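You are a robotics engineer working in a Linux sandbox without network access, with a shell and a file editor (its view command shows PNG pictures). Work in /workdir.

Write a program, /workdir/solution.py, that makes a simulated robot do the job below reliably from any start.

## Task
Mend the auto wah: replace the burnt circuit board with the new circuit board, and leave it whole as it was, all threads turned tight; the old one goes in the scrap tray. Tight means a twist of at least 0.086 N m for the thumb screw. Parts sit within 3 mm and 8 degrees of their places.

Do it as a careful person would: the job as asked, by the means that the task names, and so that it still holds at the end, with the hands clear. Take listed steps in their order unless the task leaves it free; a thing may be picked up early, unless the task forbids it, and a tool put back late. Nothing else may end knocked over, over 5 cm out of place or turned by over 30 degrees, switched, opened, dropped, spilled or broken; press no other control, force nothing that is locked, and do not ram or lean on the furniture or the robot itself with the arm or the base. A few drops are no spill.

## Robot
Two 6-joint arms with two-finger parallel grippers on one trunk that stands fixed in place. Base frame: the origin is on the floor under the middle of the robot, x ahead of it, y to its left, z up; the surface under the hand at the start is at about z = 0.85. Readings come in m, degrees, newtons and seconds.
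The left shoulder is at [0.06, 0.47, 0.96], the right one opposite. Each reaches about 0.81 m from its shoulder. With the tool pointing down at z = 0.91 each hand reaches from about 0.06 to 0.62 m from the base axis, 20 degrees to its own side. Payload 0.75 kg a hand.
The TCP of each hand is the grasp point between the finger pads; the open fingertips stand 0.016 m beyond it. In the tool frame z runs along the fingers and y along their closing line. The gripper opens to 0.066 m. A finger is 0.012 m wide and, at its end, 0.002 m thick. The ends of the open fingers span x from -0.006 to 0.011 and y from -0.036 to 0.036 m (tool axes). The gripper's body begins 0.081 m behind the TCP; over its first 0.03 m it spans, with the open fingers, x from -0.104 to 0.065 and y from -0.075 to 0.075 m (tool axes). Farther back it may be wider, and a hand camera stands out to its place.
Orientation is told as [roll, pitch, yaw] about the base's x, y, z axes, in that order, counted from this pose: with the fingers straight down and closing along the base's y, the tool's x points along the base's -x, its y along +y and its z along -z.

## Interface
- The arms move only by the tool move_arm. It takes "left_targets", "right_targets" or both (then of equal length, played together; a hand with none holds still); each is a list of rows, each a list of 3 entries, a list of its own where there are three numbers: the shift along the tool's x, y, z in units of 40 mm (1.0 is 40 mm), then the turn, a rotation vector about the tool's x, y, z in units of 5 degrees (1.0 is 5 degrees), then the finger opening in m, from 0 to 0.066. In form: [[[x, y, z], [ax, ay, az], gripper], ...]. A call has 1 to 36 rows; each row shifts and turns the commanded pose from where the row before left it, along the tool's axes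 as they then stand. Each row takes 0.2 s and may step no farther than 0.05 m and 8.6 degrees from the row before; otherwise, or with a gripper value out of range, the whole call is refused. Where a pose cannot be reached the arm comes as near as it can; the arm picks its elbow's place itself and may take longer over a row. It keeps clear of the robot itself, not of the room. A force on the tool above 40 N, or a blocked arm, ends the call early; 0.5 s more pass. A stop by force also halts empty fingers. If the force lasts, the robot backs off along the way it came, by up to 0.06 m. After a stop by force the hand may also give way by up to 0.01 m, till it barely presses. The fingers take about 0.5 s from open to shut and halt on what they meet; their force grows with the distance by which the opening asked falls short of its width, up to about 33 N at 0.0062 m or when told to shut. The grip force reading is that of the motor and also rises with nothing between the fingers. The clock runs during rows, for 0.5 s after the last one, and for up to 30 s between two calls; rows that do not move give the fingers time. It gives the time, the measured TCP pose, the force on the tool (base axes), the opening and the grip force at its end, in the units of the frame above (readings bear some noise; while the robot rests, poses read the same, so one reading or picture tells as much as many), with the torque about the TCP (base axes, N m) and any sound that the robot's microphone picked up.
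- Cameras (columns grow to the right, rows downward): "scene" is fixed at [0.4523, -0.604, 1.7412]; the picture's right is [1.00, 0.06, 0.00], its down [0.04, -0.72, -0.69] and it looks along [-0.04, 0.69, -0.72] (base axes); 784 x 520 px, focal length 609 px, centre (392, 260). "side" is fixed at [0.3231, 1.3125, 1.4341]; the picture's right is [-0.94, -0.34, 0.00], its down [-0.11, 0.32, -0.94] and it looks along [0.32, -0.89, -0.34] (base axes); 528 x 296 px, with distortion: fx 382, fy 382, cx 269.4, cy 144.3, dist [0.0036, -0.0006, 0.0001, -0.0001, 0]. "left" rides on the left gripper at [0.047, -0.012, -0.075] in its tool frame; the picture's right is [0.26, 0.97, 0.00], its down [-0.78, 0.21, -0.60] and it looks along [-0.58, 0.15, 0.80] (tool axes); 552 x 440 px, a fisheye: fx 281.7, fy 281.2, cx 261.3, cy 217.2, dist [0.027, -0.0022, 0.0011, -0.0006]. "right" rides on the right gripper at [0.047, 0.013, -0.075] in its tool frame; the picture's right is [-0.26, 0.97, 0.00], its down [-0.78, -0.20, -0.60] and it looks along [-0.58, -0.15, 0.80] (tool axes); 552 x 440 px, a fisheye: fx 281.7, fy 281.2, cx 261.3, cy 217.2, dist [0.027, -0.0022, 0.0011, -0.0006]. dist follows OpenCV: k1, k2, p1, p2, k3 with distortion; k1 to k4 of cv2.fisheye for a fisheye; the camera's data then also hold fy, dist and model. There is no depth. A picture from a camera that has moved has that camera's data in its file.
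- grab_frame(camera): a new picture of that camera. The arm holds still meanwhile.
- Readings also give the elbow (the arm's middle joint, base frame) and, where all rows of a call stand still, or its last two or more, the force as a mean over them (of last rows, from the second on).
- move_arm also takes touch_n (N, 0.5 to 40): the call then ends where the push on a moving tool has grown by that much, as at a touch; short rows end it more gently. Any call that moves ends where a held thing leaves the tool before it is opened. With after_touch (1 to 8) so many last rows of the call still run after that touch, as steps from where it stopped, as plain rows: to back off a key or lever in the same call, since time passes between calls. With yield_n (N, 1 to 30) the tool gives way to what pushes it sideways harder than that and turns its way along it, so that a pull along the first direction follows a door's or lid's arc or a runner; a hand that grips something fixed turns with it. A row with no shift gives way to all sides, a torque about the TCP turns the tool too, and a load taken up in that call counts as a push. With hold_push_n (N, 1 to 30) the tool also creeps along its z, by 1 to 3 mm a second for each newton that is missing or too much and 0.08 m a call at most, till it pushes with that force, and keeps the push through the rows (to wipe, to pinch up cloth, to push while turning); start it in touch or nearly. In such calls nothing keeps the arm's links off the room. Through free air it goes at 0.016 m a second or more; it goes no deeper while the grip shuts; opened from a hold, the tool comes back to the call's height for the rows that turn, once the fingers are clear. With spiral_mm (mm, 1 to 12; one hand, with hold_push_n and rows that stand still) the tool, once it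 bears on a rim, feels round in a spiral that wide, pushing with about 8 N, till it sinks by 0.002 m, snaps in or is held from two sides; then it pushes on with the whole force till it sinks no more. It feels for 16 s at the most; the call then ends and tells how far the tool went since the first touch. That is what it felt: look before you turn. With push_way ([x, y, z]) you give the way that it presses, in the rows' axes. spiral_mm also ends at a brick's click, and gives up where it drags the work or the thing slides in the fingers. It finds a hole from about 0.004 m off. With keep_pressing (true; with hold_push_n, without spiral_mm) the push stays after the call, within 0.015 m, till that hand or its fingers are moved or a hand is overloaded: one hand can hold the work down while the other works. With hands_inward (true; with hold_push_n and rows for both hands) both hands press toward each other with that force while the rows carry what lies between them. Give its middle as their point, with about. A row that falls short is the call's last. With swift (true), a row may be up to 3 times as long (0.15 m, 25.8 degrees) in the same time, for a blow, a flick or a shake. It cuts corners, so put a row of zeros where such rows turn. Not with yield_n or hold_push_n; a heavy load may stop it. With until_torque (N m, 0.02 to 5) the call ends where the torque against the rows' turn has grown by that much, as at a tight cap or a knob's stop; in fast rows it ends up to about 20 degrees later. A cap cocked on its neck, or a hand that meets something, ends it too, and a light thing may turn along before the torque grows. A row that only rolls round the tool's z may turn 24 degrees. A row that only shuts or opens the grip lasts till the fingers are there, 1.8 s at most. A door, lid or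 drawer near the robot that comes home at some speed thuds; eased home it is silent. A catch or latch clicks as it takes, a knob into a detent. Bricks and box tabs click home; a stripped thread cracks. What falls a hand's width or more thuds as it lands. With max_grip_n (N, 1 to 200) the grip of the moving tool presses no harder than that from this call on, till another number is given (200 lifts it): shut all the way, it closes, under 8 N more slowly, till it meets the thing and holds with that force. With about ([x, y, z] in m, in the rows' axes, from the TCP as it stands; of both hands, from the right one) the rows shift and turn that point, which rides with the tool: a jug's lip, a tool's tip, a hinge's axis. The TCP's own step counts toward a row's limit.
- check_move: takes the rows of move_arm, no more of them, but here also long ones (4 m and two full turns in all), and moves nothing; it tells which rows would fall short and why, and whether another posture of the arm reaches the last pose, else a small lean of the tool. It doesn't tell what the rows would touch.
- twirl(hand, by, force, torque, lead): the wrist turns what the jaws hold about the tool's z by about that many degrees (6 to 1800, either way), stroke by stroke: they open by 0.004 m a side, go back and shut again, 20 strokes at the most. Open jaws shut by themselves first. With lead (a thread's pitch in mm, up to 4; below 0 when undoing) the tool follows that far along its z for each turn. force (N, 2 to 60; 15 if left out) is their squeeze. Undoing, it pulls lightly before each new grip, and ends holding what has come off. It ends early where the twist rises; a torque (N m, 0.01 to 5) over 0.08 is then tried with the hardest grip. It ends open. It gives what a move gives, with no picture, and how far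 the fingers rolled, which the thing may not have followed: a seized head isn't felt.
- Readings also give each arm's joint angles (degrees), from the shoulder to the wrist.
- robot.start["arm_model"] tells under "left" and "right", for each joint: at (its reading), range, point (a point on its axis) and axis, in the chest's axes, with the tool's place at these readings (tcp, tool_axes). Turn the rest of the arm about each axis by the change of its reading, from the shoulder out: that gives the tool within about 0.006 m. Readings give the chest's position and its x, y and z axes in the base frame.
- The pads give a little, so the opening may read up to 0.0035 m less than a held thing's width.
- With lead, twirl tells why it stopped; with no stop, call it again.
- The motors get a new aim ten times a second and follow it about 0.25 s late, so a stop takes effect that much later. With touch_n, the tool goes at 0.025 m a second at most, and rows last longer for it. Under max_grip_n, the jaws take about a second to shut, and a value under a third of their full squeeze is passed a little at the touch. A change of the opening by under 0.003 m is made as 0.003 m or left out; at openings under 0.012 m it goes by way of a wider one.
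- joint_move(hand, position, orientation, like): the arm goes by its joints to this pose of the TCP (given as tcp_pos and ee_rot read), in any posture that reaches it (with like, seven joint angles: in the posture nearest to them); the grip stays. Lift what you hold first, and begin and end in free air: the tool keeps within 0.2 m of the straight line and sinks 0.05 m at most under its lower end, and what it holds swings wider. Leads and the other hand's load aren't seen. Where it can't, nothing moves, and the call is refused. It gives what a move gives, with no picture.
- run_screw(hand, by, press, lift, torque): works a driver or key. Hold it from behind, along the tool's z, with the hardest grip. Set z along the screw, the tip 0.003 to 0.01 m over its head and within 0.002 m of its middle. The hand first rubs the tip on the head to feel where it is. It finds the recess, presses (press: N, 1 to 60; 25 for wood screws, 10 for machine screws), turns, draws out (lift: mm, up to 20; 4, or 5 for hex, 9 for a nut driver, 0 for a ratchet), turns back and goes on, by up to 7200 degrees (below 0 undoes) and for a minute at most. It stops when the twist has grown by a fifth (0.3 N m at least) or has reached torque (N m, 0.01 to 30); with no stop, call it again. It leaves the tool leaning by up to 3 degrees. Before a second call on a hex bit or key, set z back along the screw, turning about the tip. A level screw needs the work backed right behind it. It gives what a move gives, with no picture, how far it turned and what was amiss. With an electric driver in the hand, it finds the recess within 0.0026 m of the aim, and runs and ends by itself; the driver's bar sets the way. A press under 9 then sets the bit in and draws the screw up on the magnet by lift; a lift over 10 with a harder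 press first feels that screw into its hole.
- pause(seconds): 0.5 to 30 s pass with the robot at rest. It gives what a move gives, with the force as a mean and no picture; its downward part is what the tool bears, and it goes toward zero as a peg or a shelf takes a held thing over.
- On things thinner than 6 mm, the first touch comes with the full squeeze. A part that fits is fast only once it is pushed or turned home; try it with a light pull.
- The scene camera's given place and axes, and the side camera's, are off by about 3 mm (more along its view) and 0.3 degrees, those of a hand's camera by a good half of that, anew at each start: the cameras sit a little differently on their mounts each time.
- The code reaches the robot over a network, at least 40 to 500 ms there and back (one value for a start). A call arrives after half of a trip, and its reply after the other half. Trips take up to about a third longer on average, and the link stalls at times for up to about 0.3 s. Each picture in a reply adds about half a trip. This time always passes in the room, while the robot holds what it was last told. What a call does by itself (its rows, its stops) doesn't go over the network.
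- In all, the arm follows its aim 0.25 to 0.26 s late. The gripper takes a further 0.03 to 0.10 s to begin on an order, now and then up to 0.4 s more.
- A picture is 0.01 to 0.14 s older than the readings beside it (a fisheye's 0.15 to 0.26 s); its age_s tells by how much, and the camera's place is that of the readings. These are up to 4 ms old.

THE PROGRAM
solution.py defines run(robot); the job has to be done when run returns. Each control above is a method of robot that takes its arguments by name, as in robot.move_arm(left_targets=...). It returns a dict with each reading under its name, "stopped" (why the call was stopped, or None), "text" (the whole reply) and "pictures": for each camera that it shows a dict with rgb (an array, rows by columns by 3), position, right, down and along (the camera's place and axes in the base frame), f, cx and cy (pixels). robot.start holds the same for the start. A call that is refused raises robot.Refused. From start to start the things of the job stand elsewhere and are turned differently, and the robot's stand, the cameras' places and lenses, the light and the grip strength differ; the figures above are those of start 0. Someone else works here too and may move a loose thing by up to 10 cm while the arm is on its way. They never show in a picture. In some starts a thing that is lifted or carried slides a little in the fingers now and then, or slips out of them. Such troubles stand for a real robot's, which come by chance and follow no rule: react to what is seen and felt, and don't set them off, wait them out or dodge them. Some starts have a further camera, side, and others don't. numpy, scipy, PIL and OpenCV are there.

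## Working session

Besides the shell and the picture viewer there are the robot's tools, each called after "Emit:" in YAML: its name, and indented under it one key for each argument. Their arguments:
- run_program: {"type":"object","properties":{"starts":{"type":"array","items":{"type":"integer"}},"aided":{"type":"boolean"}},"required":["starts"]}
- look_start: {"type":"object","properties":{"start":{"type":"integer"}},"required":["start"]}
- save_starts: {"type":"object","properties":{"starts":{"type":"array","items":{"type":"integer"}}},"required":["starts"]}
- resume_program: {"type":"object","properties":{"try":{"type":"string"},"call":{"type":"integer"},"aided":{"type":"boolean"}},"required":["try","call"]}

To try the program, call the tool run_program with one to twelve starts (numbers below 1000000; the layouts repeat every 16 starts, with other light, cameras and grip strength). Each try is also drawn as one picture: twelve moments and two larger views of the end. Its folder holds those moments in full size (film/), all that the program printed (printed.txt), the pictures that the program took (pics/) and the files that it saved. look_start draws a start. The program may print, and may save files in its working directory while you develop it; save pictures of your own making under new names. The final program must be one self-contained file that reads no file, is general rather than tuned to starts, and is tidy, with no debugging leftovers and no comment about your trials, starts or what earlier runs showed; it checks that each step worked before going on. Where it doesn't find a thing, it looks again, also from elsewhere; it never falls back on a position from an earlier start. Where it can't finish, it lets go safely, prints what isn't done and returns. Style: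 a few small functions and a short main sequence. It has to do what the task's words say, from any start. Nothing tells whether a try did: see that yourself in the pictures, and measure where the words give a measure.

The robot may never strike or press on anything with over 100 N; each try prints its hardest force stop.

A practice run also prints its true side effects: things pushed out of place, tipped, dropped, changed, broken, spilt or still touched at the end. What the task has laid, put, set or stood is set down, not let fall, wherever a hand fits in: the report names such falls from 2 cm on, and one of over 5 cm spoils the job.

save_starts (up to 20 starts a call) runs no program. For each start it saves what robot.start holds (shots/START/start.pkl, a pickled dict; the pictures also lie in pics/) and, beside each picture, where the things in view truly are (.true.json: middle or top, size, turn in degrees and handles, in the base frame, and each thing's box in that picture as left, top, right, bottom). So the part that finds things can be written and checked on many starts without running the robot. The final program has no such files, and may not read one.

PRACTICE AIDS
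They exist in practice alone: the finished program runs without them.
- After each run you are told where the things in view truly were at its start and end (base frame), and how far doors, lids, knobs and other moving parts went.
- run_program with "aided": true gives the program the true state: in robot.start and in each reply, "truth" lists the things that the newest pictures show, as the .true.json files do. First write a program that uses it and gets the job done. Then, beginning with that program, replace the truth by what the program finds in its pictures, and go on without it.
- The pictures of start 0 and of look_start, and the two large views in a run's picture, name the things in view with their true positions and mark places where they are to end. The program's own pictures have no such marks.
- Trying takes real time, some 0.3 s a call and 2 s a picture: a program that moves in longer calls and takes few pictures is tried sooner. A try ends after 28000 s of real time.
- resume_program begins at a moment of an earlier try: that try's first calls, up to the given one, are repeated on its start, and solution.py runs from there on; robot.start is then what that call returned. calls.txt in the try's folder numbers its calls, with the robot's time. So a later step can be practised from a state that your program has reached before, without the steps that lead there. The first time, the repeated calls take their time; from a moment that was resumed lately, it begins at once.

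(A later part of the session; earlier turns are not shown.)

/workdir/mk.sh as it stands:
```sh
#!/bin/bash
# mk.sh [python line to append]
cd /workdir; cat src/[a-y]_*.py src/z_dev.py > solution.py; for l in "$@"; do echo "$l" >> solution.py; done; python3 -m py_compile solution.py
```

Emit:
run_program:
  starts: [3,6,11,13,9,14]
  aided: true

```text
start 3: the program ran to its end; ended at 37 s after 20 calls; force stops 0; side effects: none; picture: runs/036_start3/film.png
truly, at the start (base frame, m): new circuit board middle [0.289, -0.105, 0.859], turned -79.0 degrees; back plate middle [0.36, 0.07, 0.912], turned -90.0 degrees; thumb screw middle [0.36, 0.121, 0.91], turned -90.0 degrees; thumb screw middle [0.36, 0.019, 0.91], turned -90.0 degrees; wah scrap top [0.434, -0.112, 0.854], turned -72.0 degrees; wah pedal case middle [0.36, 0.07, 0.883], turned -90.0 degrees; scrap tray middle [0.434, -0.112, 0.864], turned -72.0 degrees; nine-volt battery middle [0.585, -0.065, 0.874], turned -117.0 degrees; test button middle [0.614, 0.162, 0.887], slid to -0.0 (shut 0.0, open 0.004); nine-volt battery middle [0.6, 0.03, 0.874], turned -98.0 degrees; battery tester middle [0.63, 0.14, 0.865], turned -90.0 degrees; tip tinner tin lid middle [0.59, 0.33, 0.865], turned -90.0 degrees; nine-volt battery middle [0.645, -0.005, 0.874], turned -56.0 degrees
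truly, at the end (base frame, m): new circuit board middle [0.289, -0.105, 0.859], turned -79.0 degrees; back plate middle [0.36, 0.07, 0.912], turned -90.0 degrees; thumb screw middle [0.36, 0.121, 0.91], turned -90.0 degrees; thumb screw middle [0.36, 0.019, 0.91], turned -90.0 degrees; wah scrap top [0.434, -0.112, 0.854], turned -72.0 degrees; guitar pick middle [0.546, 0.377, 0.851], turned 21.0 degrees; guitar pick middle [0.562, 0.43, 0.851], turned -16.0 degrees; tip tinner tin lid middle [0.59, 0.33, 0.865], turned -90.0 degrees; tip tinner tin middle [0.59, 0.33, 0.857], turned -90.0 degrees; old tone pot middle [0.624, 0.42, 0.875], turned -90.0 degrees; jack socket middle [0.626, 0.48, 0.883], turned -90.0 degrees; soldering jig middle [0.63, 0.45, 0.865], turned -90.0 degrees; scrap tray middle [0.434, -0.112, 0.864], turned -72.0 degrees; wah pedal case middle [0.36, 0.07, 0.883], turned -90.0 degrees; desoldering wick middle [0.669, 0.299, 0.854], turned -75.0 degrees; test button middle [0.614, 0.162, 0.887], slid to -0.0 (shut 0.0, open 0.004)
truly, parts that move: test button slides from 0 (shut) to 4 (open) mm: -0 at the start, -0 to -0 on the way, -0 at the end
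[('case', [0.359, 0.071, 0.908], -89), ('new board', [0.28, -0.109, 0.85], -83), ('scrap tray', [0.426, -0.128, 0.85], -77)]
Not done: undo the first screw, put the first screw in the rack, undo the second screw, put the second screw in the rack, take off the back plate, take out the battery, take out the burnt board, fit the new board, put the battery back, put the back plate on, put the first screw back, put the second screw back, tighten the first screw, tighten the second screw, put the burnt board in the scrap tray.

start 6: the program ran to its end; ended at 47 s after 23 calls; force stops 0; side effects: none; picture: runs/036_start6/film.png
truly, at the start (base frame, m): new circuit board middle [0.285, -0.26, 0.859], turned 69.0 degrees; back plate middle [0.36, -0.03, 0.912], turned -90.0 degrees; thumb screw middle [0.36, 0.021, 0.91], turned -90.0 degrees; thumb screw middle [0.36, -0.081, 0.91], turned -90.0 degrees; wah scrap top [0.455, -0.208, 0.854], turned -90.0 degrees; wah pedal case middle [0.36, -0.03, 0.883], turned -90.0 degrees; scrap tray middle [0.455, -0.208, 0.864], turned -90.0 degrees; nine-volt battery middle [0.585, -0.165, 0.874], turned -117.0 degrees; spare pickup middle [0.619, -0.268, 0.859], turned -70.0 degrees; test button middle [0.614, 0.062, 0.887], slid to -0.0 (shut 0.0, open 0.004); nine-volt battery middle [0.6, -0.07, 0.874], turned -98.0 degrees; nine-volt battery middle [0.645, -0.105, 0.874], turned -56.0 degrees; guitar pick middle [0.546, 0.277, 0.851], turned 21.0 degrees; tip tinner tin lid middle [0.59, 0.23, 0.865], turned -90.0 degrees; battery tester middle [0.63, 0.04, 0.865], turned -90.0 degrees; tip tinner tin middle [0.59, 0.23, 0.857], turned -90.0 degrees
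truly, at the end (base frame, m): new circuit board middle [0.285, -0.26, 0.859], turned 69.0 degrees; back plate middle [0.36, -0.03, 0.912], turned -90.0 degrees; thumb screw middle [0.36, 0.021, 0.91], turned -90.0 degrees; thumb screw middle [0.36, -0.081, 0.91], turned -90.0 degrees; wah scrap top [0.455, -0.208, 0.854], turned -90.0 degrees; scrap tray middle [0.455, -0.208, 0.864], turned -90.0 degrees; guitar pick middle [0.562, 0.33, 0.851], turned -16.0 degrees; guitar pick middle [0.546, 0.277, 0.851], turned 21.0 degrees; jack socket middle [0.626, 0.38, 0.883], turned -90.0 degrees; old tone pot middle [0.624, 0.32, 0.875], turned -90.0 degrees; soldering jig middle [0.63, 0.35, 0.865], turned -90.0 degrees; tip tinner tin lid middle [0.59, 0.23, 0.865], turned -90.0 degrees; tip tinner tin middle [0.59, 0.23, 0.857], turned -90.0 degrees; spare pickup middle [0.619, -0.268, 0.859], turned -70.0 degrees; nine-volt battery middle [0.585, -0.165, 0.874], turned -117.0 degrees; wah pedal case middle [0.36, -0.03, 0.883], turned -90.0 degrees
truly, parts that move: test button slides from 0 (shut) to 4 (open) mm: -0 at the start, -0 to -0 on the way, -0 at the end
[('case', [0.358, -0.032, 0.908], -89), ('new board', [0.275, -0.254, 0.85], 69), ('scrap tray', [0.448, -0.199, 0.85], -91)]
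Not done: undo the first screw, put the first screw in the rack, undo the second screw, put the second screw in the rack, take off the back plate, take out the battery, take out the burnt board, fit the new board, put the battery back, put the back plate on, put the first screw back, put the second screw back, tighten the first screw, tighten the second screw, put the burnt board in the scrap tray.

start 11: the program ran to its end; ended at 28 s after 16 calls; force stops 0; side effects: none; picture: runs/036_start11/film.png
truly, at the start (base frame, m): new circuit board middle [0.362, -0.09, 0.859], turned 6.0 degrees; back plate middle [0.41, 0.17, 0.912], turned -90.0 degrees; thumb screw middle [0.41, 0.221, 0.91], turned -90.0 degrees; thumb screw middle [0.41, 0.119, 0.91], turned -90.0 degrees; wah scrap top [0.477, 0.032, 0.854], turned 178.0 degrees; wah pedal case middle [0.41, 0.17, 0.883], turned -90.0 degrees; scrap tray middle [0.477, 0.032, 0.864], turned 178.0 degrees; test button middle [0.664, 0.262, 0.887], slid to -0.0 (shut 0.0, open 0.004); guitar pick middle [0.596, 0.477, 0.851], turned 21.0 degrees; tip tinner tin lid middle [0.64, 0.43, 0.865], turned -90.0 degrees; tip tinner tin middle [0.64, 0.43, 0.857], turned -90.0 degrees; battery tester middle [0.68, 0.24, 0.865], turned -90.0 degrees; nine-volt battery middle [0.65, 0.13, 0.874], turned -98.0 degrees; guitar pick middle [0.612, 0.53, 0.851], turned -16.0 degrees; nine-volt battery middle [0.635, 0.035, 0.874], turned -117.0 degrees; old tone pot middle [0.674, 0.52, 0.875], turned -90.0 degrees
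truly, at the end (base frame, m): new circuit board middle [0.362, -0.09, 0.859], turned 6.0 degrees; back plate middle [0.41, 0.17, 0.912], turned -90.0 degrees; thumb screw middle [0.41, 0.221, 0.91], turned -90.0 degrees; thumb screw middle [0.41, 0.119, 0.91], turned -90.0 degrees; wah scrap top [0.477, 0.032, 0.854], turned 178.0 degrees; wah pedal case middle [0.41, 0.17, 0.883], turned -90.0 degrees; guitar pick middle [0.596, 0.477, 0.851], turned 21.0 degrees; tip tinner tin lid middle [0.64, 0.43, 0.865], turned -90.0 degrees; guitar pick middle [0.612, 0.53, 0.851], turned -16.0 degrees; tip tinner tin middle [0.64, 0.43, 0.857], turned -90.0 degrees; old tone pot middle [0.674, 0.52, 0.875], turned -90.0 degrees; test button middle [0.664, 0.262, 0.887], slid to -0.0 (shut 0.0, open 0.004); soldering jig middle [0.68, 0.55, 0.865], turned -90.0 degrees
truly, parts that move: test button slides from 0 (shut) to 4 (open) mm: -0 at the start, -0 to -0 on the way, -0 at the end
[('case', [0.409, 0.167, 0.908], -90), ('new board', [0.361, -0.089, 0.85], 9), ('scrap tray', [0.481, 0.034, 0.85], -179)]
Not done: undo the first screw, put the first screw in the rack, undo the second screw, put the second screw in the rack, take off the back plate, take out the battery, take out the burnt board, fit the new board, put the battery back, put the back plate on, put the first screw back, put the second screw back, tighten the first screw, tighten the second screw, put the burnt board in the scrap tray.

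start 13: the program ran to its end; ended at 37 s after 19 calls; force stops 0; side effects: none; picture: runs/036_start13/film.png
truly, at the start (base frame, m): new circuit board middle [0.334, -0.168, 0.859], turned 92.0 degrees; back plate middle [0.41, -0.03, 0.912], turned -90.0 degrees; thumb screw middle [0.41, 0.021, 0.91], turned -90.0 degrees; thumb screw middle [0.41, -0.081, 0.91], turned -90.0 degrees; wah scrap top [0.497, -0.212, 0.854], turned -78.0 degrees; wah pedal case middle [0.41, -0.03, 0.883], turned -90.0 degrees; scrap tray middle [0.497, -0.212, 0.864], turned -78.0 degrees; nine-volt battery middle [0.635, -0.165, 0.874], turned -117.0 degrees; nine-volt battery middle [0.65, -0.07, 0.874], turned -98.0 degrees; test button middle [0.664, 0.062, 0.887], slid to -0.0 (shut 0.0, open 0.004); nine-volt battery middle [0.695, -0.105, 0.874], turned -56.0 degrees; spare pickup middle [0.669, -0.268, 0.859], turned -70.0 degrees; guitar pick middle [0.596, 0.277, 0.851], turned 21.0 degrees
truly, at the end (base frame, m): new circuit board middle [0.334, -0.168, 0.859], turned 92.0 degrees; back plate middle [0.41, -0.03, 0.912], turned -90.0 degrees; thumb screw middle [0.41, 0.021, 0.91], turned -90.0 degrees; thumb screw middle [0.41, -0.081, 0.91], turned -90.0 degrees; wah scrap top [0.497, -0.212, 0.854], turned -78.0 degrees; scrap tray middle [0.497, -0.212, 0.864], turned -78.0 degrees; guitar pick middle [0.612, 0.33, 0.851], turned -16.0 degrees; guitar pick middle [0.596, 0.277, 0.851], turned 21.0 degrees; jack socket middle [0.676, 0.38, 0.883], turned -90.0 degrees; old tone pot middle [0.674, 0.32, 0.875], turned -90.0 degrees; soldering jig middle [0.68, 0.35, 0.865], turned -90.0 degrees; tip tinner tin lid middle [0.64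, 0.23, 0.865], turned -90.0 degrees; tip tinner tin middle [0.64, 0.23, 0.857], turned -90.0 degrees
truly, parts that move: test button slides from 0 (shut) to 4 (open) mm: -0 at the start, -0 to -0 on the way, -0 at the end
[('case', [0.408, -0.025, 0.908], -91), ('new board', [0.329, -0.139, 0.85], -270), ('scrap tray', [0.495, -0.191, 0.85], -80)]
Not done: undo the first screw, put the first screw in the rack, undo the second screw, put the second screw in the rack, take off the back plate, take out the battery, take out the burnt board, fit the new board, put the battery back, put the back plate on, put the first screw back, put the second screw back, tighten the first screw, tighten the second screw, put the burnt board in the scrap tray.

start 9: the program ran to its end; ended at 32 s after 18 calls; force stops 0; side effects: none; picture: runs/036_start9/film.png
truly, at the start (base frame, m): new circuit board middle [0.284, -0.008, 0.859], turned -92.0 degrees; back plate middle [0.36, 0.17, 0.912], turned -90.0 degrees; thumb screw middle [0.36, 0.221, 0.91], turned -90.0 degrees; thumb screw middle [0.36, 0.119, 0.91], turned -90.0 degrees; wah scrap top [0.422, -0.024, 0.854], turned -95.0 degrees; wah pedal case middle [0.36, 0.17, 0.883], turned -90.0 degrees; scrap tray middle [0.422, -0.024, 0.864], turned -95.0 degrees; test button middle [0.614, 0.262, 0.887], slid to -0.0 (shut 0.0, open 0.004); nine-volt battery middle [0.585, 0.035, 0.874], turned -117.0 degrees; nine-volt battery middle [0.6, 0.13, 0.874], turned -98.0 degrees; battery tester middle [0.63, 0.24, 0.865], turned -90.0 degrees; tip tinner tin lid middle [0.59, 0.43, 0.865], turned -90.0 degrees; tip tinner tin middle [0.59, 0.43, 0.857], turned -90.0 degrees; guitar pick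 middle [0.546, 0.477, 0.851], turned 21.0 degrees; nine-volt battery middle [0.645, 0.095, 0.874], turned -56.0 degrees; spare pickup middle [0.619, -0.068, 0.859], turned -70.0 degrees
truly, at the end (base frame, m): new circuit board middle [0.284, -0.008, 0.859], turned -92.0 degrees; back plate middle [0.36, 0.17, 0.912], turned -90.0 degrees; thumb screw middle [0.36, 0.221, 0.91], turned -90.0 degrees; thumb screw middle [0.36, 0.119, 0.91], turned -90.0 degrees; wah scrap top [0.422, -0.024, 0.854], turned -95.0 degrees; wah pedal case middle [0.36, 0.17, 0.883], turned -90.0 degrees; guitar pick middle [0.546, 0.477, 0.851], turned 21.0 degrees; tip tinner tin lid middle [0.59, 0.43, 0.865], turned -90.0 degrees; tip tinner tin middle [0.59, 0.43, 0.857], turned -90.0 degrees; guitar pick middle [0.562, 0.53, 0.851], turned -16.0 degrees; old tone pot middle [0.624, 0.52, 0.875], turned -90.0 degrees; test button middle [0.614, 0.262, 0.887], slid to -0.0 (shut 0.0, open 0.004); soldering jig middle [0.63, 0.55, 0.865], turned -90.0 degrees; jack socket middle [0.626, 0.58, 0.883], turned -90.0 degrees; desoldering wick middle [0.669, 0.399, 0.854], turned -75.0 degrees; battery tester middle [0.63, 0.24, 0.865], turned -90.0 degrees
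truly, parts that move: test button slides from 0 (shut) to 4 (open) mm: -0 at the start, -0 to -0 on the way, -0 at the end
[('case', [0.365, 0.173, 0.908], -92), ('new board', [0.293, 0.009, 0.85], -93), ('scrap tray', [0.428, -0.012, 0.85], -97)]
Not done: undo the first screw, put the first screw in the rack, undo the second screw, put the second screw in the rack, take off the back plate, take out the battery, take out the burnt board, fit the new board, put the battery back, put the back plate on, put the first screw back, put the second screw back, tighten the first screw, tighten the second screw, put the burnt board in the scrap tray.

start 14: the program ran to its end; ended at 28 s after 16 calls; force stops 0; side effects: none; picture: runs/036_start14/film.png
truly, at the start (base frame, m): new circuit board middle [0.348, -0.027, 0.859], turned 30.0 degrees; back plate middle [0.41, 0.12, 0.912], turned -90.0 degrees; thumb screw middle [0.41, 0.171, 0.91], turned -90.0 degrees; thumb screw middle [0.41, 0.069, 0.91], turned -90.0 degrees; wah scrap top [0.51, -0.081, 0.854], turned -120.0 degrees; wah pedal case middle [0.41, 0.12, 0.883], turned -90.0 degrees; scrap tray middle [0.51, -0.081, 0.864], turned -120.0 degrees; nine-volt battery middle [0.635, -0.015, 0.874], turned -117.0 degrees; test button middle [0.664, 0.212, 0.887], slid to -0.0 (shut 0.0, open 0.004); nine-volt battery middle [0.65, 0.08, 0.874], turned -98.0 degrees; battery tester middle [0.68, 0.19, 0.865], turned -90.0 degrees
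truly, at the end (base frame, m): new circuit board middle [0.348, -0.027, 0.859], turned 30.0 degrees; back plate middle [0.41, 0.12, 0.912], turned -90.0 degrees; thumb screw middle [0.41, 0.171, 0.91], turned -90.0 degrees; thumb screw middle [0.41, 0.069, 0.91], turned -90.0 degrees; wah scrap top [0.51, -0.081, 0.854], turned -120.0 degrees; wah pedal case middle [0.41, 0.12, 0.883], turned -90.0 degrees; guitar pick middle [0.596, 0.427, 0.851], turned 21.0 degrees; guitar pick middle [0.612, 0.48, 0.851], turned -16.0 degrees; tip tinner tin lid middle [0.64, 0.38, 0.865], turned -90.0 degrees; tip tinner tin middle [0.64, 0.38, 0.857], turned -90.0 degrees; old tone pot middle [0.674, 0.47, 0.875], turned -90.0 degrees; soldering jig middle [0.68, 0.5, 0.865], turned -90.0 degrees; jack socket middle [0.677, 0.53, 0.883], turned -90.0 degrees
truly, parts that move: test button slides from 0 (shut) to 4 (open) mm: -0 at the start, -0 to -0 on the way, -0 at the end
[('case', [0.413, 0.124, 0.908], -90), ('new board', [0.343, -0.03, 0.85], 32), ('scrap tray', [0.509, -0.082, 0.85], -118)]
Not done: undo the first screw, put the first screw in the rack, undo the second screw, put the second screw in the rack, take off the back plate, take out the battery, take out the burnt board, fit the new board, put the battery back, put the back plate on, put the first screw back, put the second screw back, tighten the first screw, tighten the second screw, put the burnt board in the scrap tray.
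```

```bash
cd /workdir; grep -h "turned .* by" runs/035_start84/log.txt | tail -5 | cut -c1-420; grep -hE "crack|thud|click" runs/03[015]_*/log.txt | sed 's/.*gap [0-9.]* [0-9.]*//' | sort | uniq -c | sort -rn | head; ./mk.sh
```

```text
#999 turned 1.8 by 330 left t=1216.8 tool [0.4093 0.0669 0.9308] [0.7, 1.9, 146.4] F [3.5, -3.6, 2.1] T [0.29, 0.2, 0.03] gap 0.0144 33.4 
#1011 turned 0.9 by 330 left t=1237.8 tool [0.4094 0.0671 0.9312] [0.8, 0.6, 145.9] F [-3.8, 4.4, 0.0] T [0.12, -0.28, 0.01] gap 0.0144 33.3 
#1020 turned 0.4 by 213 left t=1254.4 tool [0.4089 0.0661 0.9311] [0.4, -1.1, -97.2] F [3.4, -3.7, 1.2] T [0.1, 0.26, -0.17] gap 0.0144 32.9 stopped in row 24 (left hand): the torque grew by the amount asked; the commanded pose is now the measured one
#1030 turned 0.2 by 12 left t=1266.2 tool [0.4094 0.0667 0.9307] [0.2, 1.9, 104.6] F [-4.5, 4.6, 0.3] T [-0.26, -0.33, -0.16] gap 0.0144 33.3 stopped in row 3 (left hand): the torque grew by the amount asked; the commanded pose is now the measured one
#1039 turned 0.1 by 6 left t=1275.5 tool [0.4091 0.067  0.9309] [0.4, 2.3, 110.5] F [-2.5, 1.8, 0.7] T [-0.11, -0.08, -0.14] gap 0.0144 33.5 stopped in row 3 (left hand): the torque grew by the amount asked; the commanded pose is now the measured one
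```

Emit:
run_program:
  starts: [96,97,98,99,100,101,102,103,104,105,106,109]
  aided: true

```text
start 96: the program ran to its end; ended at 1449 s after 1062 calls; force stops 0; side effects: none; picture: runs/037_start96/film.png
truly, at the start (base frame, m): new circuit board middle [0.299, -0.129, 0.859], turned 97.0 degrees; back plate middle [0.36, 0.07, 0.912], turned -90.0 degrees; thumb screw middle [0.36, 0.121, 0.91], turned -90.0 degrees; thumb screw middle [0.36, 0.019, 0.91], turned -90.0 degrees; wah scrap top [0.459, -0.117, 0.854], turned -89.0 degrees; wah pedal case middle [0.36, 0.07, 0.883], turned -90.0 degrees; scrap tray middle [0.459, -0.117, 0.864], turned -89.0 degrees; test button middle [0.614, 0.162, 0.887], slid to -0.0 (shut 0.0, open 0.004); nine-volt battery middle [0.585, -0.065, 0.874], turned -117.0 degrees; nine-volt battery middle [0.6, 0.03, 0.874], turned -98.0 degrees; tip tinner tin lid middle [0.59, 0.33, 0.865], turned -90.0 degrees; guitar pick middle [0.546, 0.377, 0.851], turned 21.0 degrees; battery tester middle [0.63, 0.14, 0.865], turned -90.0 degrees; tip tinner tin middle [0.59, 0.33, 0.857], turned -90.0 degrees; nine-volt battery middle [0.645, -0.005, 0.874], turned -56.0 degrees; guitar pick middle [0.562, 0.43, 0.851], turned -16.0 degrees
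truly, at the end (base frame, m): new circuit board middle [0.359, 0.07, 0.893], turned -90.0 degrees; back plate middle [0.359, 0.071, 0.912], turned -90.0 degrees; thumb screw middle [0.359, 0.121, 0.91], turned -11.0 degrees; thumb screw middle [0.36, 0.019, 0.91], turned -17.0 degrees; burnt circuit board middle [0.461, -0.112, 0.863], turned -89.0 degrees; wah scrap top [0.46, -0.116, 0.854], turned -89.0 degrees; guitar pick middle [0.546, 0.377, 0.851], turned 21.0 degrees; guitar pick middle [0.562, 0.43, 0.851], turned -16.0 degrees; tip tinner tin lid middle [0.59, 0.33, 0.865], turned -90.0 degrees; tip tinner tin middle [0.59, 0.33, 0.857], turned -90.0 degrees; old tone pot middle [0.624, 0.42, 0.875], turned -90.0 degrees; jack socket middle [0.626, 0.48, 0.883], turned -90.0 degrees; soldering jig middle [0.63, 0.45, 0.865], turned -90.0 degrees; wah pedal case middle [0.36, 0.07, 0.883], turned -90.0 degrees; scrap tray middle [0.46, -0.116, 0.864], turned -89.0 degrees; desoldering wick middle [0.669, 0.299, 0.854], turned -75.0 degrees
truly, parts that move: test button slides from 0 (shut) to 4 (open) mm: -0 at the start, -0 to -0 on the way, -0 at the end
The auto wah is mended.

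start 97: the program ran to its end; ended at 1415 s after 1122 calls; force stops 0; side effects: none; picture: runs/037_start97/film.png
truly, at the start (base frame, m): new circuit board middle [0.356, -0.087, 0.859], turned -4.0 degrees; back plate middle [0.41, 0.12, 0.912], turned -90.0 degrees; thumb screw middle [0.41, 0.171, 0.91], turned -90.0 degrees; thumb screw middle [0.41, 0.069, 0.91], turned -90.0 degrees; wah scrap top [0.502, -0.07, 0.854], turned -92.0 degrees; wah pedal case middle [0.41, 0.12, 0.883], turned -90.0 degrees; scrap tray middle [0.502, -0.07, 0.864], turned -92.0 degrees; test button middle [0.664, 0.212, 0.887], slid to -0.0 (shut 0.0, open 0.004); nine-volt battery middle [0.65, 0.08, 0.874], turned -98.0 degrees; nine-volt battery middle [0.635, -0.015, 0.874], turned -117.0 degrees; battery tester middle [0.68, 0.19, 0.865], turned -90.0 degrees; tip tinner tin lid middle [0.64, 0.38, 0.865], turned -90.0 degrees
truly, at the end (base frame, m): new circuit board middle [0.41, 0.12, 0.893], turned -89.0 degrees; back plate middle [0.41, 0.12, 0.912], turned -90.0 degrees; thumb screw middle [0.41, 0.171, 0.91], turned -5.0 degrees; thumb screw middle [0.411, 0.069, 0.91], turned -54.0 degrees; burnt circuit board middle [0.501, -0.07, 0.863], turned 73.0 degrees; wah scrap top [0.502, -0.07, 0.854], turned -92.0 degrees; guitar pick middle [0.596, 0.427, 0.851], turned 21.0 degrees; wah pedal case middle [0.41, 0.12, 0.883], turned -89.0 degrees; guitar pick middle [0.612, 0.48, 0.851], turned -16.0 degrees; tip tinner tin lid middle [0.64, 0.38, 0.865], turned -90.0 degrees; tip tinner tin middle [0.64, 0.38, 0.857], turned -90.0 degrees; old tone pot middle [0.674, 0.47, 0.875], turned -90.0 degrees; soldering jig middle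 [0.68, 0.5, 0.865], turned -90.0 degrees; jack socket middle [0.677, 0.53, 0.883], turned -90.0 degrees
truly, parts that move: test button slides from 0 (shut) to 4 (open) mm: -0 at the start, -0 to -0 on the way, -0 at the end
The auto wah is mended.

start 98: the program ran to its end; ended at 1775 s after 1171 calls; force stops 0; side effects: none; picture: runs/037_start98/film.png
truly, at the start (base frame, m): new circuit board middle [0.304, -0.069, 0.859], turned 29.0 degrees; back plate middle [0.36, 0.12, 0.912], turned -90.0 degrees; thumb screw middle [0.36, 0.171, 0.91], turned -90.0 degrees; thumb screw middle [0.36, 0.069, 0.91], turned -90.0 degrees; wah scrap top [0.453, -0.093, 0.854], turned -86.0 degrees; wah pedal case middle [0.36, 0.12, 0.883], turned -90.0 degrees; scrap tray middle [0.453, -0.093, 0.864], turned -86.0 degrees; test button middle [0.614, 0.212, 0.887], slid to -0.0 (shut 0.0, open 0.004); tip tinner tin lid middle [0.59, 0.38, 0.865], turned -90.0 degrees; guitar pick middle [0.546, 0.427, 0.851], turned 21.0 degrees; tip tinner tin middle [0.59, 0.38, 0.857], turned -90.0 degrees; battery tester middle [0.63, 0.19, 0.865], turned -90.0 degrees; nine-volt battery middle [0.6, 0.08, 0.874], turned -98.0 degrees; guitar pick middle [0.562, 0.48, 0.851], turned -16.0 degrees; nine-volt battery middle [0.585, -0.015, 0.874], turned -117.0 degrees; desoldering wick middle [0.669, 0.349, 0.854], turned -75.0 degrees
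truly, at the end (base frame, m): new circuit board middle [0.36, 0.12, 0.893], turned -90.0 degrees; back plate middle [0.359, 0.121, 0.912], turned -90.0 degrees; thumb screw middle [0.359, 0.172, 0.91], turned -8.0 degrees; thumb screw middle [0.359, 0.07, 0.91], turned -3.0 degrees; burnt circuit board middle [0.454, -0.093, 0.863], turned 3.0 degrees; wah scrap top [0.453, -0.093, 0.854], turned -86.0 degrees; guitar pick middle [0.546, 0.427, 0.851], turned 21.0 degrees; guitar pick middle [0.562, 0.48, 0.851], turned -16.0 degrees; wah pedal case middle [0.359, 0.121, 0.883], turned -90.0 degrees; tip tinner tin lid middle [0.59, 0.38, 0.865], turned -90.0 degrees; tip tinner tin middle [0.59, 0.38, 0.857], turned -90.0 degrees; old tone pot middle [0.624, 0.47, 0.875], turned -90.0 degrees; soldering jig middle [0.63, 0.5, 0.865], turned -90.0 degrees; jack socket middle [0.626, 0.53, 0.883], turned -90.0 degrees; scrap tray middle [0.453, -0.093, 0.864], turned -86.0 degrees; test button middle [0.614, 0.212, 0.887], slid to -0.0 (shut 0.0, open 0.004)
truly, parts that move: test button slides from 0 (shut) to 4 (open) mm: -0 at the start, -0 to -0 on the way, -0 at the end
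Setback: the left hand was stopped: stopped in row 1 (left hand): the held thing left the tool; the commanded pose is now the measured one.
The auto wah is mended.

start 99: the program ran to its end; ended at 1293 s after 1002 calls; force stops 0; side effects: none; picture: runs/037_start99/film.png
truly, at the start (base frame, m): new circuit board middle [0.289, -0.105, 0.859], turned -79.0 degrees; back plate middle [0.36, 0.07, 0.912], turned -90.0 degrees; thumb screw middle [0.36, 0.121, 0.91], turned -90.0 degrees; thumb screw middle [0.36, 0.019, 0.91], turned -90.0 degrees; wah scrap top [0.434, -0.112, 0.854], turned -72.0 degrees; wah pedal case middle [0.36, 0.07, 0.883], turned -90.0 degrees; scrap tray middle [0.434, -0.112, 0.864], turned -72.0 degrees; test button middle [0.614, 0.162, 0.887], slid to -0.0 (shut 0.0, open 0.004); nine-volt battery middle [0.6, 0.03, 0.874], turned -98.0 degrees; battery tester middle [0.63, 0.14, 0.865], turned -90.0 degrees; tip tinner tin lid middle [0.59, 0.33, 0.865], turned -90.0 degrees; guitar pick middle [0.546, 0.377, 0.851], turned 21.0 degrees; tip tinner tin middle [0.59, 0.33, 0.857], turned -90.0 degrees; nine-volt battery middle [0.585, -0.065, 0.874], turned -117.0 degrees; nine-volt battery middle [0.645, -0.005, 0.874], turned -56.0 degrees; guitar pick middle [0.562, 0.43, 0.851], turned -16.0 degrees
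truly, at the end (base frame, m): new circuit board middle [0.359, 0.071, 0.893], turned -90.0 degrees; back plate middle [0.359, 0.071, 0.912], turned -90.0 degrees; thumb screw middle [0.359, 0.121, 0.91], turned -18.0 degrees; thumb screw middle [0.36, 0.019, 0.91], turned -46.0 degrees; burnt circuit board middle [0.434, -0.108, 0.863], turned -71.0 degrees; wah scrap top [0.434, -0.112, 0.854], turned -72.0 degrees; guitar pick middle [0.546, 0.377, 0.851], turned 21.0 degrees; guitar pick middle [0.562, 0.43, 0.851], turned -16.0 degrees; tip tinner tin lid middle [0.59, 0.33, 0.865], turned -90.0 degrees; tip tinner tin middle [0.59, 0.33, 0.857], turned -90.0 degrees; old tone pot middle [0.624, 0.42, 0.875], turned -90.0 degrees; jack socket middle [0.626, 0.48, 0.883], turned -90.0 degrees; soldering jig middle [0.63, 0.45, 0.865], turned -90.0 degrees; wah pedal case middle [0.36, 0.07, 0.883], turned -90.0 degrees; scrap tray middle [0.434, -0.112, 0.864], turned -72.0 degrees; desoldering wick middle [0.669, 0.299, 0.854], turned -75.0 degrees
truly, parts that move: test button slides from 0 (shut) to 4 (open) mm: -0 at the start, -0 to -0 on the way, -0 at the end
The auto wah is mended.

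start 100: the program ran to its end; ended at 1355 s after 1169 calls; force stops 0; side effects: none; picture: runs/037_start100/film.png
truly, at the start (base frame, m): new circuit board middle [0.355, -0.049, 0.859], turned -111.0 degrees; back plate middle [0.41, 0.12, 0.912], turned -90.0 degrees; thumb screw middle [0.41, 0.171, 0.91], turned -90.0 degrees; thumb screw middle [0.41, 0.069, 0.91], turned -90.0 degrees; wah scrap top [0.5, -0.072, 0.854], turned -81.0 degrees; wah pedal case middle [0.41, 0.12, 0.883], turned -90.0 degrees; scrap tray middle [0.5, -0.072, 0.864], turned -81.0 degrees; test button middle [0.664, 0.212, 0.887], slid to -0.0 (shut 0.0, open 0.004); nine-volt battery middle [0.65, 0.08, 0.874], turned -98.0 degrees; nine-volt battery middle [0.635, -0.015, 0.874], turned -117.0 degrees; battery tester middle [0.68, 0.19, 0.865], turned -90.0 degrees; tip tinner tin lid middle [0.64, 0.38, 0.865], turned -90.0 degrees
truly, at the end (base frame, m): new circuit board middle [0.41, 0.12, 0.893], turned -90.0 degrees; back plate middle [0.41, 0.12, 0.912], turned -90.0 degrees; thumb screw middle [0.41, 0.171, 0.91], turned -9.0 degrees; thumb screw middle [0.41, 0.069, 0.91], turned -59.0 degrees; burnt circuit board middle [0.505, -0.072, 0.863], turned 12.0 degrees; wah scrap top [0.5, -0.072, 0.854], turned -81.0 degrees; wah pedal case middle [0.41, 0.12, 0.883], turned -90.0 degrees; guitar pick middle [0.596, 0.427, 0.851], turned 21.0 degrees; guitar pick middle [0.612, 0.48, 0.851], turned -16.0 degrees; tip tinner tin lid middle [0.64, 0.38, 0.865], turned -90.0 degrees; tip tinner tin middle [0.64, 0.38, 0.857], turned -90.0 degrees; old tone pot middle [0.674, 0.47, 0.875], turned -90.0 degrees; soldering jig middle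 [0.68, 0.5, 0.865], turned -90.0 degrees; jack socket middle [0.676, 0.53, 0.883], turned -90.0 degrees
truly, parts that move: test button slides from 0 (shut) to 4 (open) mm: -0 at the start, -0 to -0 on the way, -0 at the end
The auto wah is mended.

start 101: the program ran to its end; ended at 1272 s after 1007 calls; force stops 0; side effects: none; picture: runs/037_start101/film.png
truly, at the start (base frame, m): new circuit board middle [0.353, -0.148, 0.859], turned 75.0 degrees; back plate middle [0.41, 0.02, 0.912], turned -90.0 degrees; thumb screw middle [0.41, 0.071, 0.91], turned -90.0 degrees; thumb screw middle [0.41, -0.031, 0.91], turned -90.0 degrees; wah scrap top [0.506, -0.189, 0.854], turned -81.0 degrees; wah pedal case middle [0.41, 0.02, 0.883], turned -90.0 degrees; scrap tray middle [0.506, -0.189, 0.864], turned -81.0 degrees; nine-volt battery middle [0.635, -0.115, 0.874], turned -117.0 degrees
truly, at the end (base frame, m): new circuit board middle [0.409, 0.02, 0.893], turned -90.0 degrees; back plate middle [0.41, 0.02, 0.912], turned -90.0 degrees; thumb screw middle [0.409, 0.071, 0.91], turned -12.0 degrees; thumb screw middle [0.41, -0.031, 0.91], turned -50.0 degrees; burnt circuit board middle [0.504, -0.187, 0.863], turned -81.0 degrees; wah scrap top [0.507, -0.188, 0.854], turned -81.0 degrees; scrap tray middle [0.507, -0.188, 0.864], turned -81.0 degrees; guitar pick middle [0.596, 0.327, 0.851], turned 21.0 degrees; guitar pick middle [0.612, 0.38, 0.851], turned -16.0 degrees; tip tinner tin lid middle [0.64, 0.28, 0.865], turned -90.0 degrees; tip tinner tin middle [0.64, 0.28, 0.857], turned -90.0 degrees; old tone pot middle [0.674, 0.37, 0.875], turned -90.0 degrees; jack socket middle [0.677, 0.43, 0.883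], turned -90.0 degrees; soldering jig middle [0.68, 0.4, 0.865], turned -90.0 degrees
truly, parts that move: test button slides from 0 (shut) to 4 (open) mm: -0 at the start, -0 to -0 on the way, -0 at the end
The auto wah is mended.

start 102: the program ran to its end; ended at 1326 s after 1071 calls; force stops 0; side effects: none; picture: runs/037_start102/film.png
truly, at the start (base frame, m): new circuit board middle [0.285, -0.26, 0.859], turned 69.0 degrees; back plate middle [0.36, -0.03, 0.912], turned -90.0 degrees; thumb screw middle [0.36, 0.021, 0.91], turned -90.0 degrees; thumb screw middle [0.36, -0.081, 0.91], turned -90.0 degrees; wah scrap top [0.455, -0.208, 0.854], turned -90.0 degrees; wah pedal case middle [0.36, -0.03, 0.883], turned -90.0 degrees; scrap tray middle [0.455, -0.208, 0.864], turned -90.0 degrees; nine-volt battery middle [0.585, -0.165, 0.874], turned -117.0 degrees; spare pickup middle [0.619, -0.268, 0.859], turned -70.0 degrees; test button middle [0.614, 0.062, 0.887], slid to -0.0 (shut 0.0, open 0.004); nine-volt battery middle [0.6, -0.07, 0.874], turned -98.0 degrees; battery tester middle [0.63, 0.04, 0.865], turned -90.0 degrees; tip tinner tin lid middle [0.59, 0.23, 0.865], turned -90.0 degrees; guitar pick middle [0.546, 0.277, 0.851], turned 21.0 degrees; nine-volt battery middle [0.645, -0.105, 0.874], turned -56.0 degrees; tip tinner tin middle [0.59, 0.23, 0.857], turned -90.0 degrees
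truly, at the end (base frame, m): new circuit board middle [0.36, -0.03, 0.893], turned -89.0 degrees; back plate middle [0.36, -0.029, 0.912], turned -89.0 degrees; thumb screw middle [0.36, 0.021, 0.91], turned -19.0 degrees; thumb screw middle [0.361, -0.081, 0.91], turned -42.0 degrees; burnt circuit board middle [0.456, -0.207, 0.863], turned -89.0 degrees; wah scrap top [0.456, -0.207, 0.854], turned -90.0 degrees; scrap tray middle [0.456, -0.207, 0.864], turned -90.0 degrees; guitar pick middle [0.562, 0.33, 0.851], turned -16.0 degrees; guitar pick middle [0.546, 0.277, 0.851], turned 21.0 degrees; jack socket middle [0.626, 0.38, 0.883], turned -90.0 degrees; old tone pot middle [0.624, 0.32, 0.875], turned -90.0 degrees; soldering jig middle [0.63, 0.35, 0.865], turned -90.0 degrees; tip tinner tin lid middle [0.59, 0.23, 0.865], turned -90.0 degrees; tip tinner tin middle [0.59, 0.23, 0.857], turned -90.0 degrees; spare pickup middle [0.619, -0.268, 0.859], turned -70.0 degrees; nine-volt battery middle [0.585, -0.165, 0.874], turned -117.0 degrees
truly, parts that move: test button slides from 0 (shut) to 4 (open) mm: -0 at the start, -0 to -0 on the way, -0 at the end
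Setback: the right hand was stopped: stopped in row 7 (right hand): the held thing left the tool; the commanded pose is now the measured one.
The auto wah is mended.

start 103: the program ran to its end; ended at 1245 s after 1043 calls; force stops 0; side effects: none; picture: runs/037_start103/film.png
truly, at the start (base frame, m): new circuit board middle [0.296, -0.168, 0.859], turned -158.0 degrees; back plate middle [0.36, 0.07, 0.912], turned -90.0 degrees; thumb screw middle [0.36, 0.121, 0.91], turned -90.0 degrees; thumb screw middle [0.36, 0.019, 0.91], turned -90.0 degrees; wah scrap top [0.443, -0.131, 0.854], turned -88.0 degrees; wah pedal case middle [0.36, 0.07, 0.883], turned -90.0 degrees; scrap tray middle [0.443, -0.131, 0.864], turned -88.0 degrees; nine-volt battery middle [0.585, -0.065, 0.874], turned -117.0 degrees; nine-volt battery middle [0.6, 0.03, 0.874], turned -98.0 degrees; test button middle [0.614, 0.162, 0.887], slid to -0.0 (shut 0.0, open 0.004); spare pickup middle [0.619, -0.168, 0.859], turned -70.0 degrees; nine-volt battery middle [0.645, -0.005, 0.874], turned -56.0 degrees
truly, at the end (base frame, m): new circuit board middle [0.36, 0.07, 0.893], turned -89.0 degrees; back plate middle [0.36, 0.071, 0.912], turned -90.0 degrees; thumb screw middle [0.36, 0.121, 0.91], turned 8.0 degrees; thumb screw middle [0.36, 0.019, 0.91], turned -6.0 degrees; burnt circuit board middle [0.44, -0.13, 0.863], turned -87.0 degrees; wah scrap top [0.443, -0.131, 0.854], turned -88.0 degrees; guitar pick middle [0.546, 0.377, 0.851], turned 21.0 degrees; guitar pick middle [0.562, 0.43, 0.851], turned -16.0 degrees; tip tinner tin lid middle [0.59, 0.33, 0.865], turned -90.0 degrees; tip tinner tin middle [0.59, 0.33, 0.857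], turned -90.0 degrees; scrap tray middle [0.443, -0.131, 0.864], turned -88.0 degrees; old tone pot middle [0.624, 0.42, 0.875], turned -90.0 degrees; wah pedal case middle [0.36, 0.07, 0.883], turned -90.0 degrees; jack socket middle [0.627, 0.48, 0.883], turned -90.0 degrees; soldering jig middle [0.63, 0.45, 0.865], turned -90.0 degrees; desoldering wick middle [0.669, 0.298, 0.854], turned -75.0 degrees
truly, parts that move: test button slides from 0 (shut) to 4 (open) mm: -0 at the start, -0 to -0 on the way, -0 at the end
The auto wah is mended.

start 104: the program ran to its end; ended at 1518 s after 1091 calls; force stops 0; side effects: none; picture: runs/037_start104/film.png
truly, at the start (base frame, m): new circuit board middle [0.28, -0.083, 0.859], turned -85.0 degrees; back plate middle [0.36, 0.12, 0.912], turned -90.0 degrees; thumb screw middle [0.36, 0.171, 0.91], turned -90.0 degrees; thumb screw middle [0.36, 0.069, 0.91], turned -90.0 degrees; wah scrap top [0.432, -0.071, 0.854], turned -102.0 degrees; wah pedal case middle [0.36, 0.12, 0.883], turned -90.0 degrees; scrap tray middle [0.432, -0.071, 0.864], turned -102.0 degrees; nine-volt battery middle [0.585, -0.015, 0.874], turned -117.0 degrees; test button middle [0.614, 0.212, 0.887], slid to -0.0 (shut 0.0, open 0.004); nine-volt battery middle [0.6, 0.08, 0.874], turned -98.0 degrees; battery tester middle [0.63, 0.19, 0.865], turned -90.0 degrees; tip tinner tin lid middle [0.59, 0.38, 0.865], turned -90.0 degrees; tip tinner tin middle [0.59, 0.38, 0.857], turned -90.0 degrees; guitar pick middle [0.546, 0.427, 0.851], turned 21.0 degrees; nine-volt battery middle [0.645, 0.045, 0.874], turned -56.0 degrees; spare pickup middle [0.619, -0.118, 0.859], turned -70.0 degrees
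truly, at the end (base frame, m): new circuit board middle [0.36, 0.121, 0.893], turned -90.0 degrees; back plate middle [0.36, 0.12, 0.912], turned -90.0 degrees; thumb screw middle [0.36, 0.069, 0.91], turned -8.0 degrees; burnt circuit board middle [0.433, -0.072, 0.863], turned -86.0 degrees; wah scrap top [0.432, -0.071, 0.854], turned -102.0 degrees; guitar pick middle [0.546, 0.427, 0.851], turned 21.0 degrees; wah pedal case middle [0.36, 0.12, 0.883], turned -90.0 degrees; guitar pick middle [0.562, 0.48, 0.851], turned -16.0 degrees; tip tinner tin lid middle [0.59, 0.38, 0.865], turned -90.0 degrees; tip tinner tin middle [0.59, 0.38, 0.857], turned -90.0 degrees; old tone pot middle [0.624, 0.47, 0.875], turned -90.0 degrees; soldering jig middle [0.63, 0.5, 0.865], turned -90.0 degrees; jack socket middle [0.627, 0.53, 0.883], turned -90.0 degrees; test button middle [0.614, 0.212, 0.887], slid to -0.0 (shut 0.0, open 0.004); scrap tray middle [0.432, -0.071, 0.864], turned -102.0 degrees; desoldering wick middle [0.669, 0.348, 0.854], turned -75.0 degrees
truly, parts that move: test button slides from 0 (shut) to 4 (open) mm: -0 at the start, -0 to -0 on the way, -0 at the end
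The auto wah is mended.

start 105: the program ran to its end; ended at 1483 s after 1095 calls; force stops 0; side effects: none; picture: runs/037_start105/film.png
truly, at the start (base frame, m): new circuit board middle [0.284, -0.008, 0.859], turned -92.0 degrees; back plate middle [0.36, 0.17, 0.912], turned -90.0 degrees; thumb screw middle [0.36, 0.221, 0.91], turned -90.0 degrees; thumb screw middle [0.36, 0.119, 0.91], turned -90.0 degrees; wah scrap top [0.422, -0.024, 0.854], turned -95.0 degrees; wah pedal case middle [0.36, 0.17, 0.883], turned -90.0 degrees; scrap tray middle [0.422, -0.024, 0.864], turned -95.0 degrees; test button middle [0.614, 0.262, 0.887], slid to -0.0 (shut 0.0, open 0.004); nine-volt battery middle [0.6, 0.13, 0.874], turned -98.0 degrees
truly, at the end (base frame, m): new circuit board middle [0.36, 0.17, 0.893], turned -90.0 degrees; back plate middle [0.36, 0.171, 0.912], turned -90.0 degrees; thumb screw middle [0.359, 0.221, 0.91], turned -16.0 degrees; thumb screw middle [0.36, 0.119, 0.91], turned -92.0 degrees; burnt circuit board middle [0.422, -0.023, 0.863], turned -78.0 degrees; wah scrap top [0.422, -0.025, 0.854], turned -95.0 degrees; wah pedal case middle [0.36, 0.17, 0.883], turned -89.0 degrees; guitar pick middle [0.546, 0.477, 0.851], turned 21.0 degrees; tip tinner tin lid middle [0.59, 0.43, 0.865], turned -90.0 degrees; tip tinner tin middle [0.59, 0.43, 0.857], turned -90.0 degrees; guitar pick middle [0.562, 0.53, 0.851], turned -16.0 degrees; test button middle [0.614, 0.262, 0.887], slid to -0.0 (shut 0.0, open 0.004); old tone pot middle [0.624, 0.52, 0.875], turned -90.0 degrees; soldering jig middle [0.63, 0.55, 0.865], turned -90.0 degrees; jack socket middle [0.626, 0.58, 0.883], turned -90.0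 degrees; battery tester middle [0.63, 0.24, 0.865], turned -90.0 degrees
truly, parts that move: test button slides from 0 (shut) to 4 (open) mm: -0 at the start, -0 to -0 on the way, -0 at the end
The auto wah is mended.

start 106: the program ran to its end; ended at 377 s after 340 calls; force stops 0; side effects: none; picture: runs/037_start106/film.png
truly, at the start (base frame, m): new circuit board middle [0.33, -0.184, 0.859], turned -18.0 degrees; back plate middle [0.41, 0.02, 0.912], turned -90.0 degrees; thumb screw middle [0.41, 0.071, 0.91], turned -90.0 degrees; thumb screw middle [0.41, -0.031, 0.91], turned -90.0 degrees; wah scrap top [0.51, -0.139, 0.854], turned 98.0 degrees; wah pedal case middle [0.41, 0.02, 0.883], turned -90.0 degrees; scrap tray middle [0.51, -0.139, 0.864], turned 98.0 degrees; nine-volt battery middle [0.635, -0.115, 0.874], turned -117.0 degrees; test button middle [0.664, 0.112, 0.887], slid to -0.0 (shut 0.0, open 0.004)
truly, at the end (base frame, m): new circuit board middle [0.33, -0.184, 0.859], turned -18.0 degrees; blue battery middle [0.411, 0.003, 0.894], turned -90.0 degrees; back plate middle [0.411, 0.018, 0.919], turned -89.0 degrees; thumb screw middle [0.335, 0.043, 0.865], turned 31.0 degrees; thumb screw middle [0.411, -0.031, 0.91], turned -75.0 degrees; burnt circuit board middle [0.411, 0.02, 0.893], turned -90.0 degrees; wah scrap top [0.51, -0.139, 0.854], turned 98.0 degrees; guitar pick middle [0.596, 0.327, 0.851], turned 21.0 degrees; guitar pick middle [0.612, 0.38, 0.851], turned -16.0 degrees; scrap tray middle [0.51, -0.139, 0.864], turned 98.0 degrees; tip tinner tin lid middle [0.64, 0.28, 0.865], turned -90.0 degrees; tip tinner tin middle [0.64, 0.28, 0.857], turned -90.0 degrees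; old tone pot middle [0.674, 0.37, 0.875], turned -90.0 degrees; jack socket middle [0.676, 0.43, 0.883], turned -90.0 degrees; soldering jig middle [0.68, 0.4, 0.865], turned -90.0 degrees; wah pedal case middle [0.411, 0.02, 0.883], turned -90.0 degrees
truly, parts that move: test button slides from 0 (shut) to 4 (open) mm: -0 at the start, -0 to -0 on the way, -0 at the end
Setback: the thumb screw was not where it had been.
Setback: the fingers don't get down to the thumb screw.
Setback: the fingers don't get down to the thumb screw.
Setback: the fingers don't get down to the thumb screw.
Setback: the thumb screw has shifted.
Setback: the fingers don't get down to the thumb screw.
Setback: the fingers don't get down to the thumb screw.
Not done: put the first screw in the rack, undo the second screw, put the second screw in the rack, take off the back plate, take out the battery, take out the burnt board, fit the new board, put the battery back, put the back plate on, put the first screw back, put the second screw back, tighten the first screw, tighten the second screw, put the burnt board in the scrap tray.

start 109: the program ran to its end; ended at 1512 s after 1011 calls; force stops 0; side effects: none; picture: runs/037_start109/film.png
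truly, at the start (base frame, m): new circuit board middle [0.334, -0.168, 0.859], turned 92.0 degrees; back plate middle [0.41, -0.03, 0.912], turned -90.0 degrees; thumb screw middle [0.41, 0.021, 0.91], turned -90.0 degrees; thumb screw middle [0.41, -0.081, 0.91], turned -90.0 degrees; wah scrap top [0.497, -0.212, 0.854], turned -78.0 degrees; wah pedal case middle [0.41, -0.03, 0.883], turned -90.0 degrees; scrap tray middle [0.497, -0.212, 0.864], turned -78.0 degrees; nine-volt battery middle [0.635, -0.165, 0.874], turned -117.0 degrees; spare pickup middle [0.669, -0.268, 0.859], turned -70.0 degrees; nine-volt battery middle [0.65, -0.07, 0.874], turned -98.0 degrees; nine-volt battery middle [0.695, -0.105, 0.874], turned -56.0 degrees; test button middle [0.664, 0.062, 0.887], slid to -0.0 (shut 0.0, open 0.004); guitar pick middle [0.596, 0.277, 0.851], turned 21.0 degrees
truly, at the end (base frame, m): new circuit board middle [0.409, -0.031, 0.893], turned -90.0 degrees; back plate middle [0.41, -0.03, 0.912], turned -90.0 degrees; thumb screw middle [0.409, 0.02, 0.91], turned -7.0 degrees; thumb screw middle [0.409, -0.082, 0.91], turned -34.0 degrees; burnt circuit board middle [0.495, -0.212, 0.863], turned -76.0 degrees; wah scrap top [0.498, -0.212, 0.854], turned -78.0 degrees; scrap tray middle [0.498, -0.212, 0.864], turned -78.0 degrees; guitar pick middle [0.612, 0.33, 0.851], turned -16.0 degrees; guitar pick middle [0.596, 0.277, 0.851], turned 21.0 degrees; jack socket middle [0.676, 0.38, 0.883], turned -90.0 degrees; old tone pot middle [0.674, 0.32, 0.875], turned -90.0 degrees; soldering jig middle [0.68, 0.35, 0.865], turned -90.0 degrees; tip tinner tin lid middle [0.64, 0.23, 0.865], turned -90.0 degrees; tip tinner tin middle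 [0.64, 0.23, 0.857], turned -90.0 degrees; wah pedal case middle [0.409, -0.031, 0.883], turned -90.0 degrees
truly, parts that move: test button slides from 0 (shut) to 4 (open) mm: -0 at the start, -0 to -0 on the way, -0 at the end
The auto wah is mended.
```

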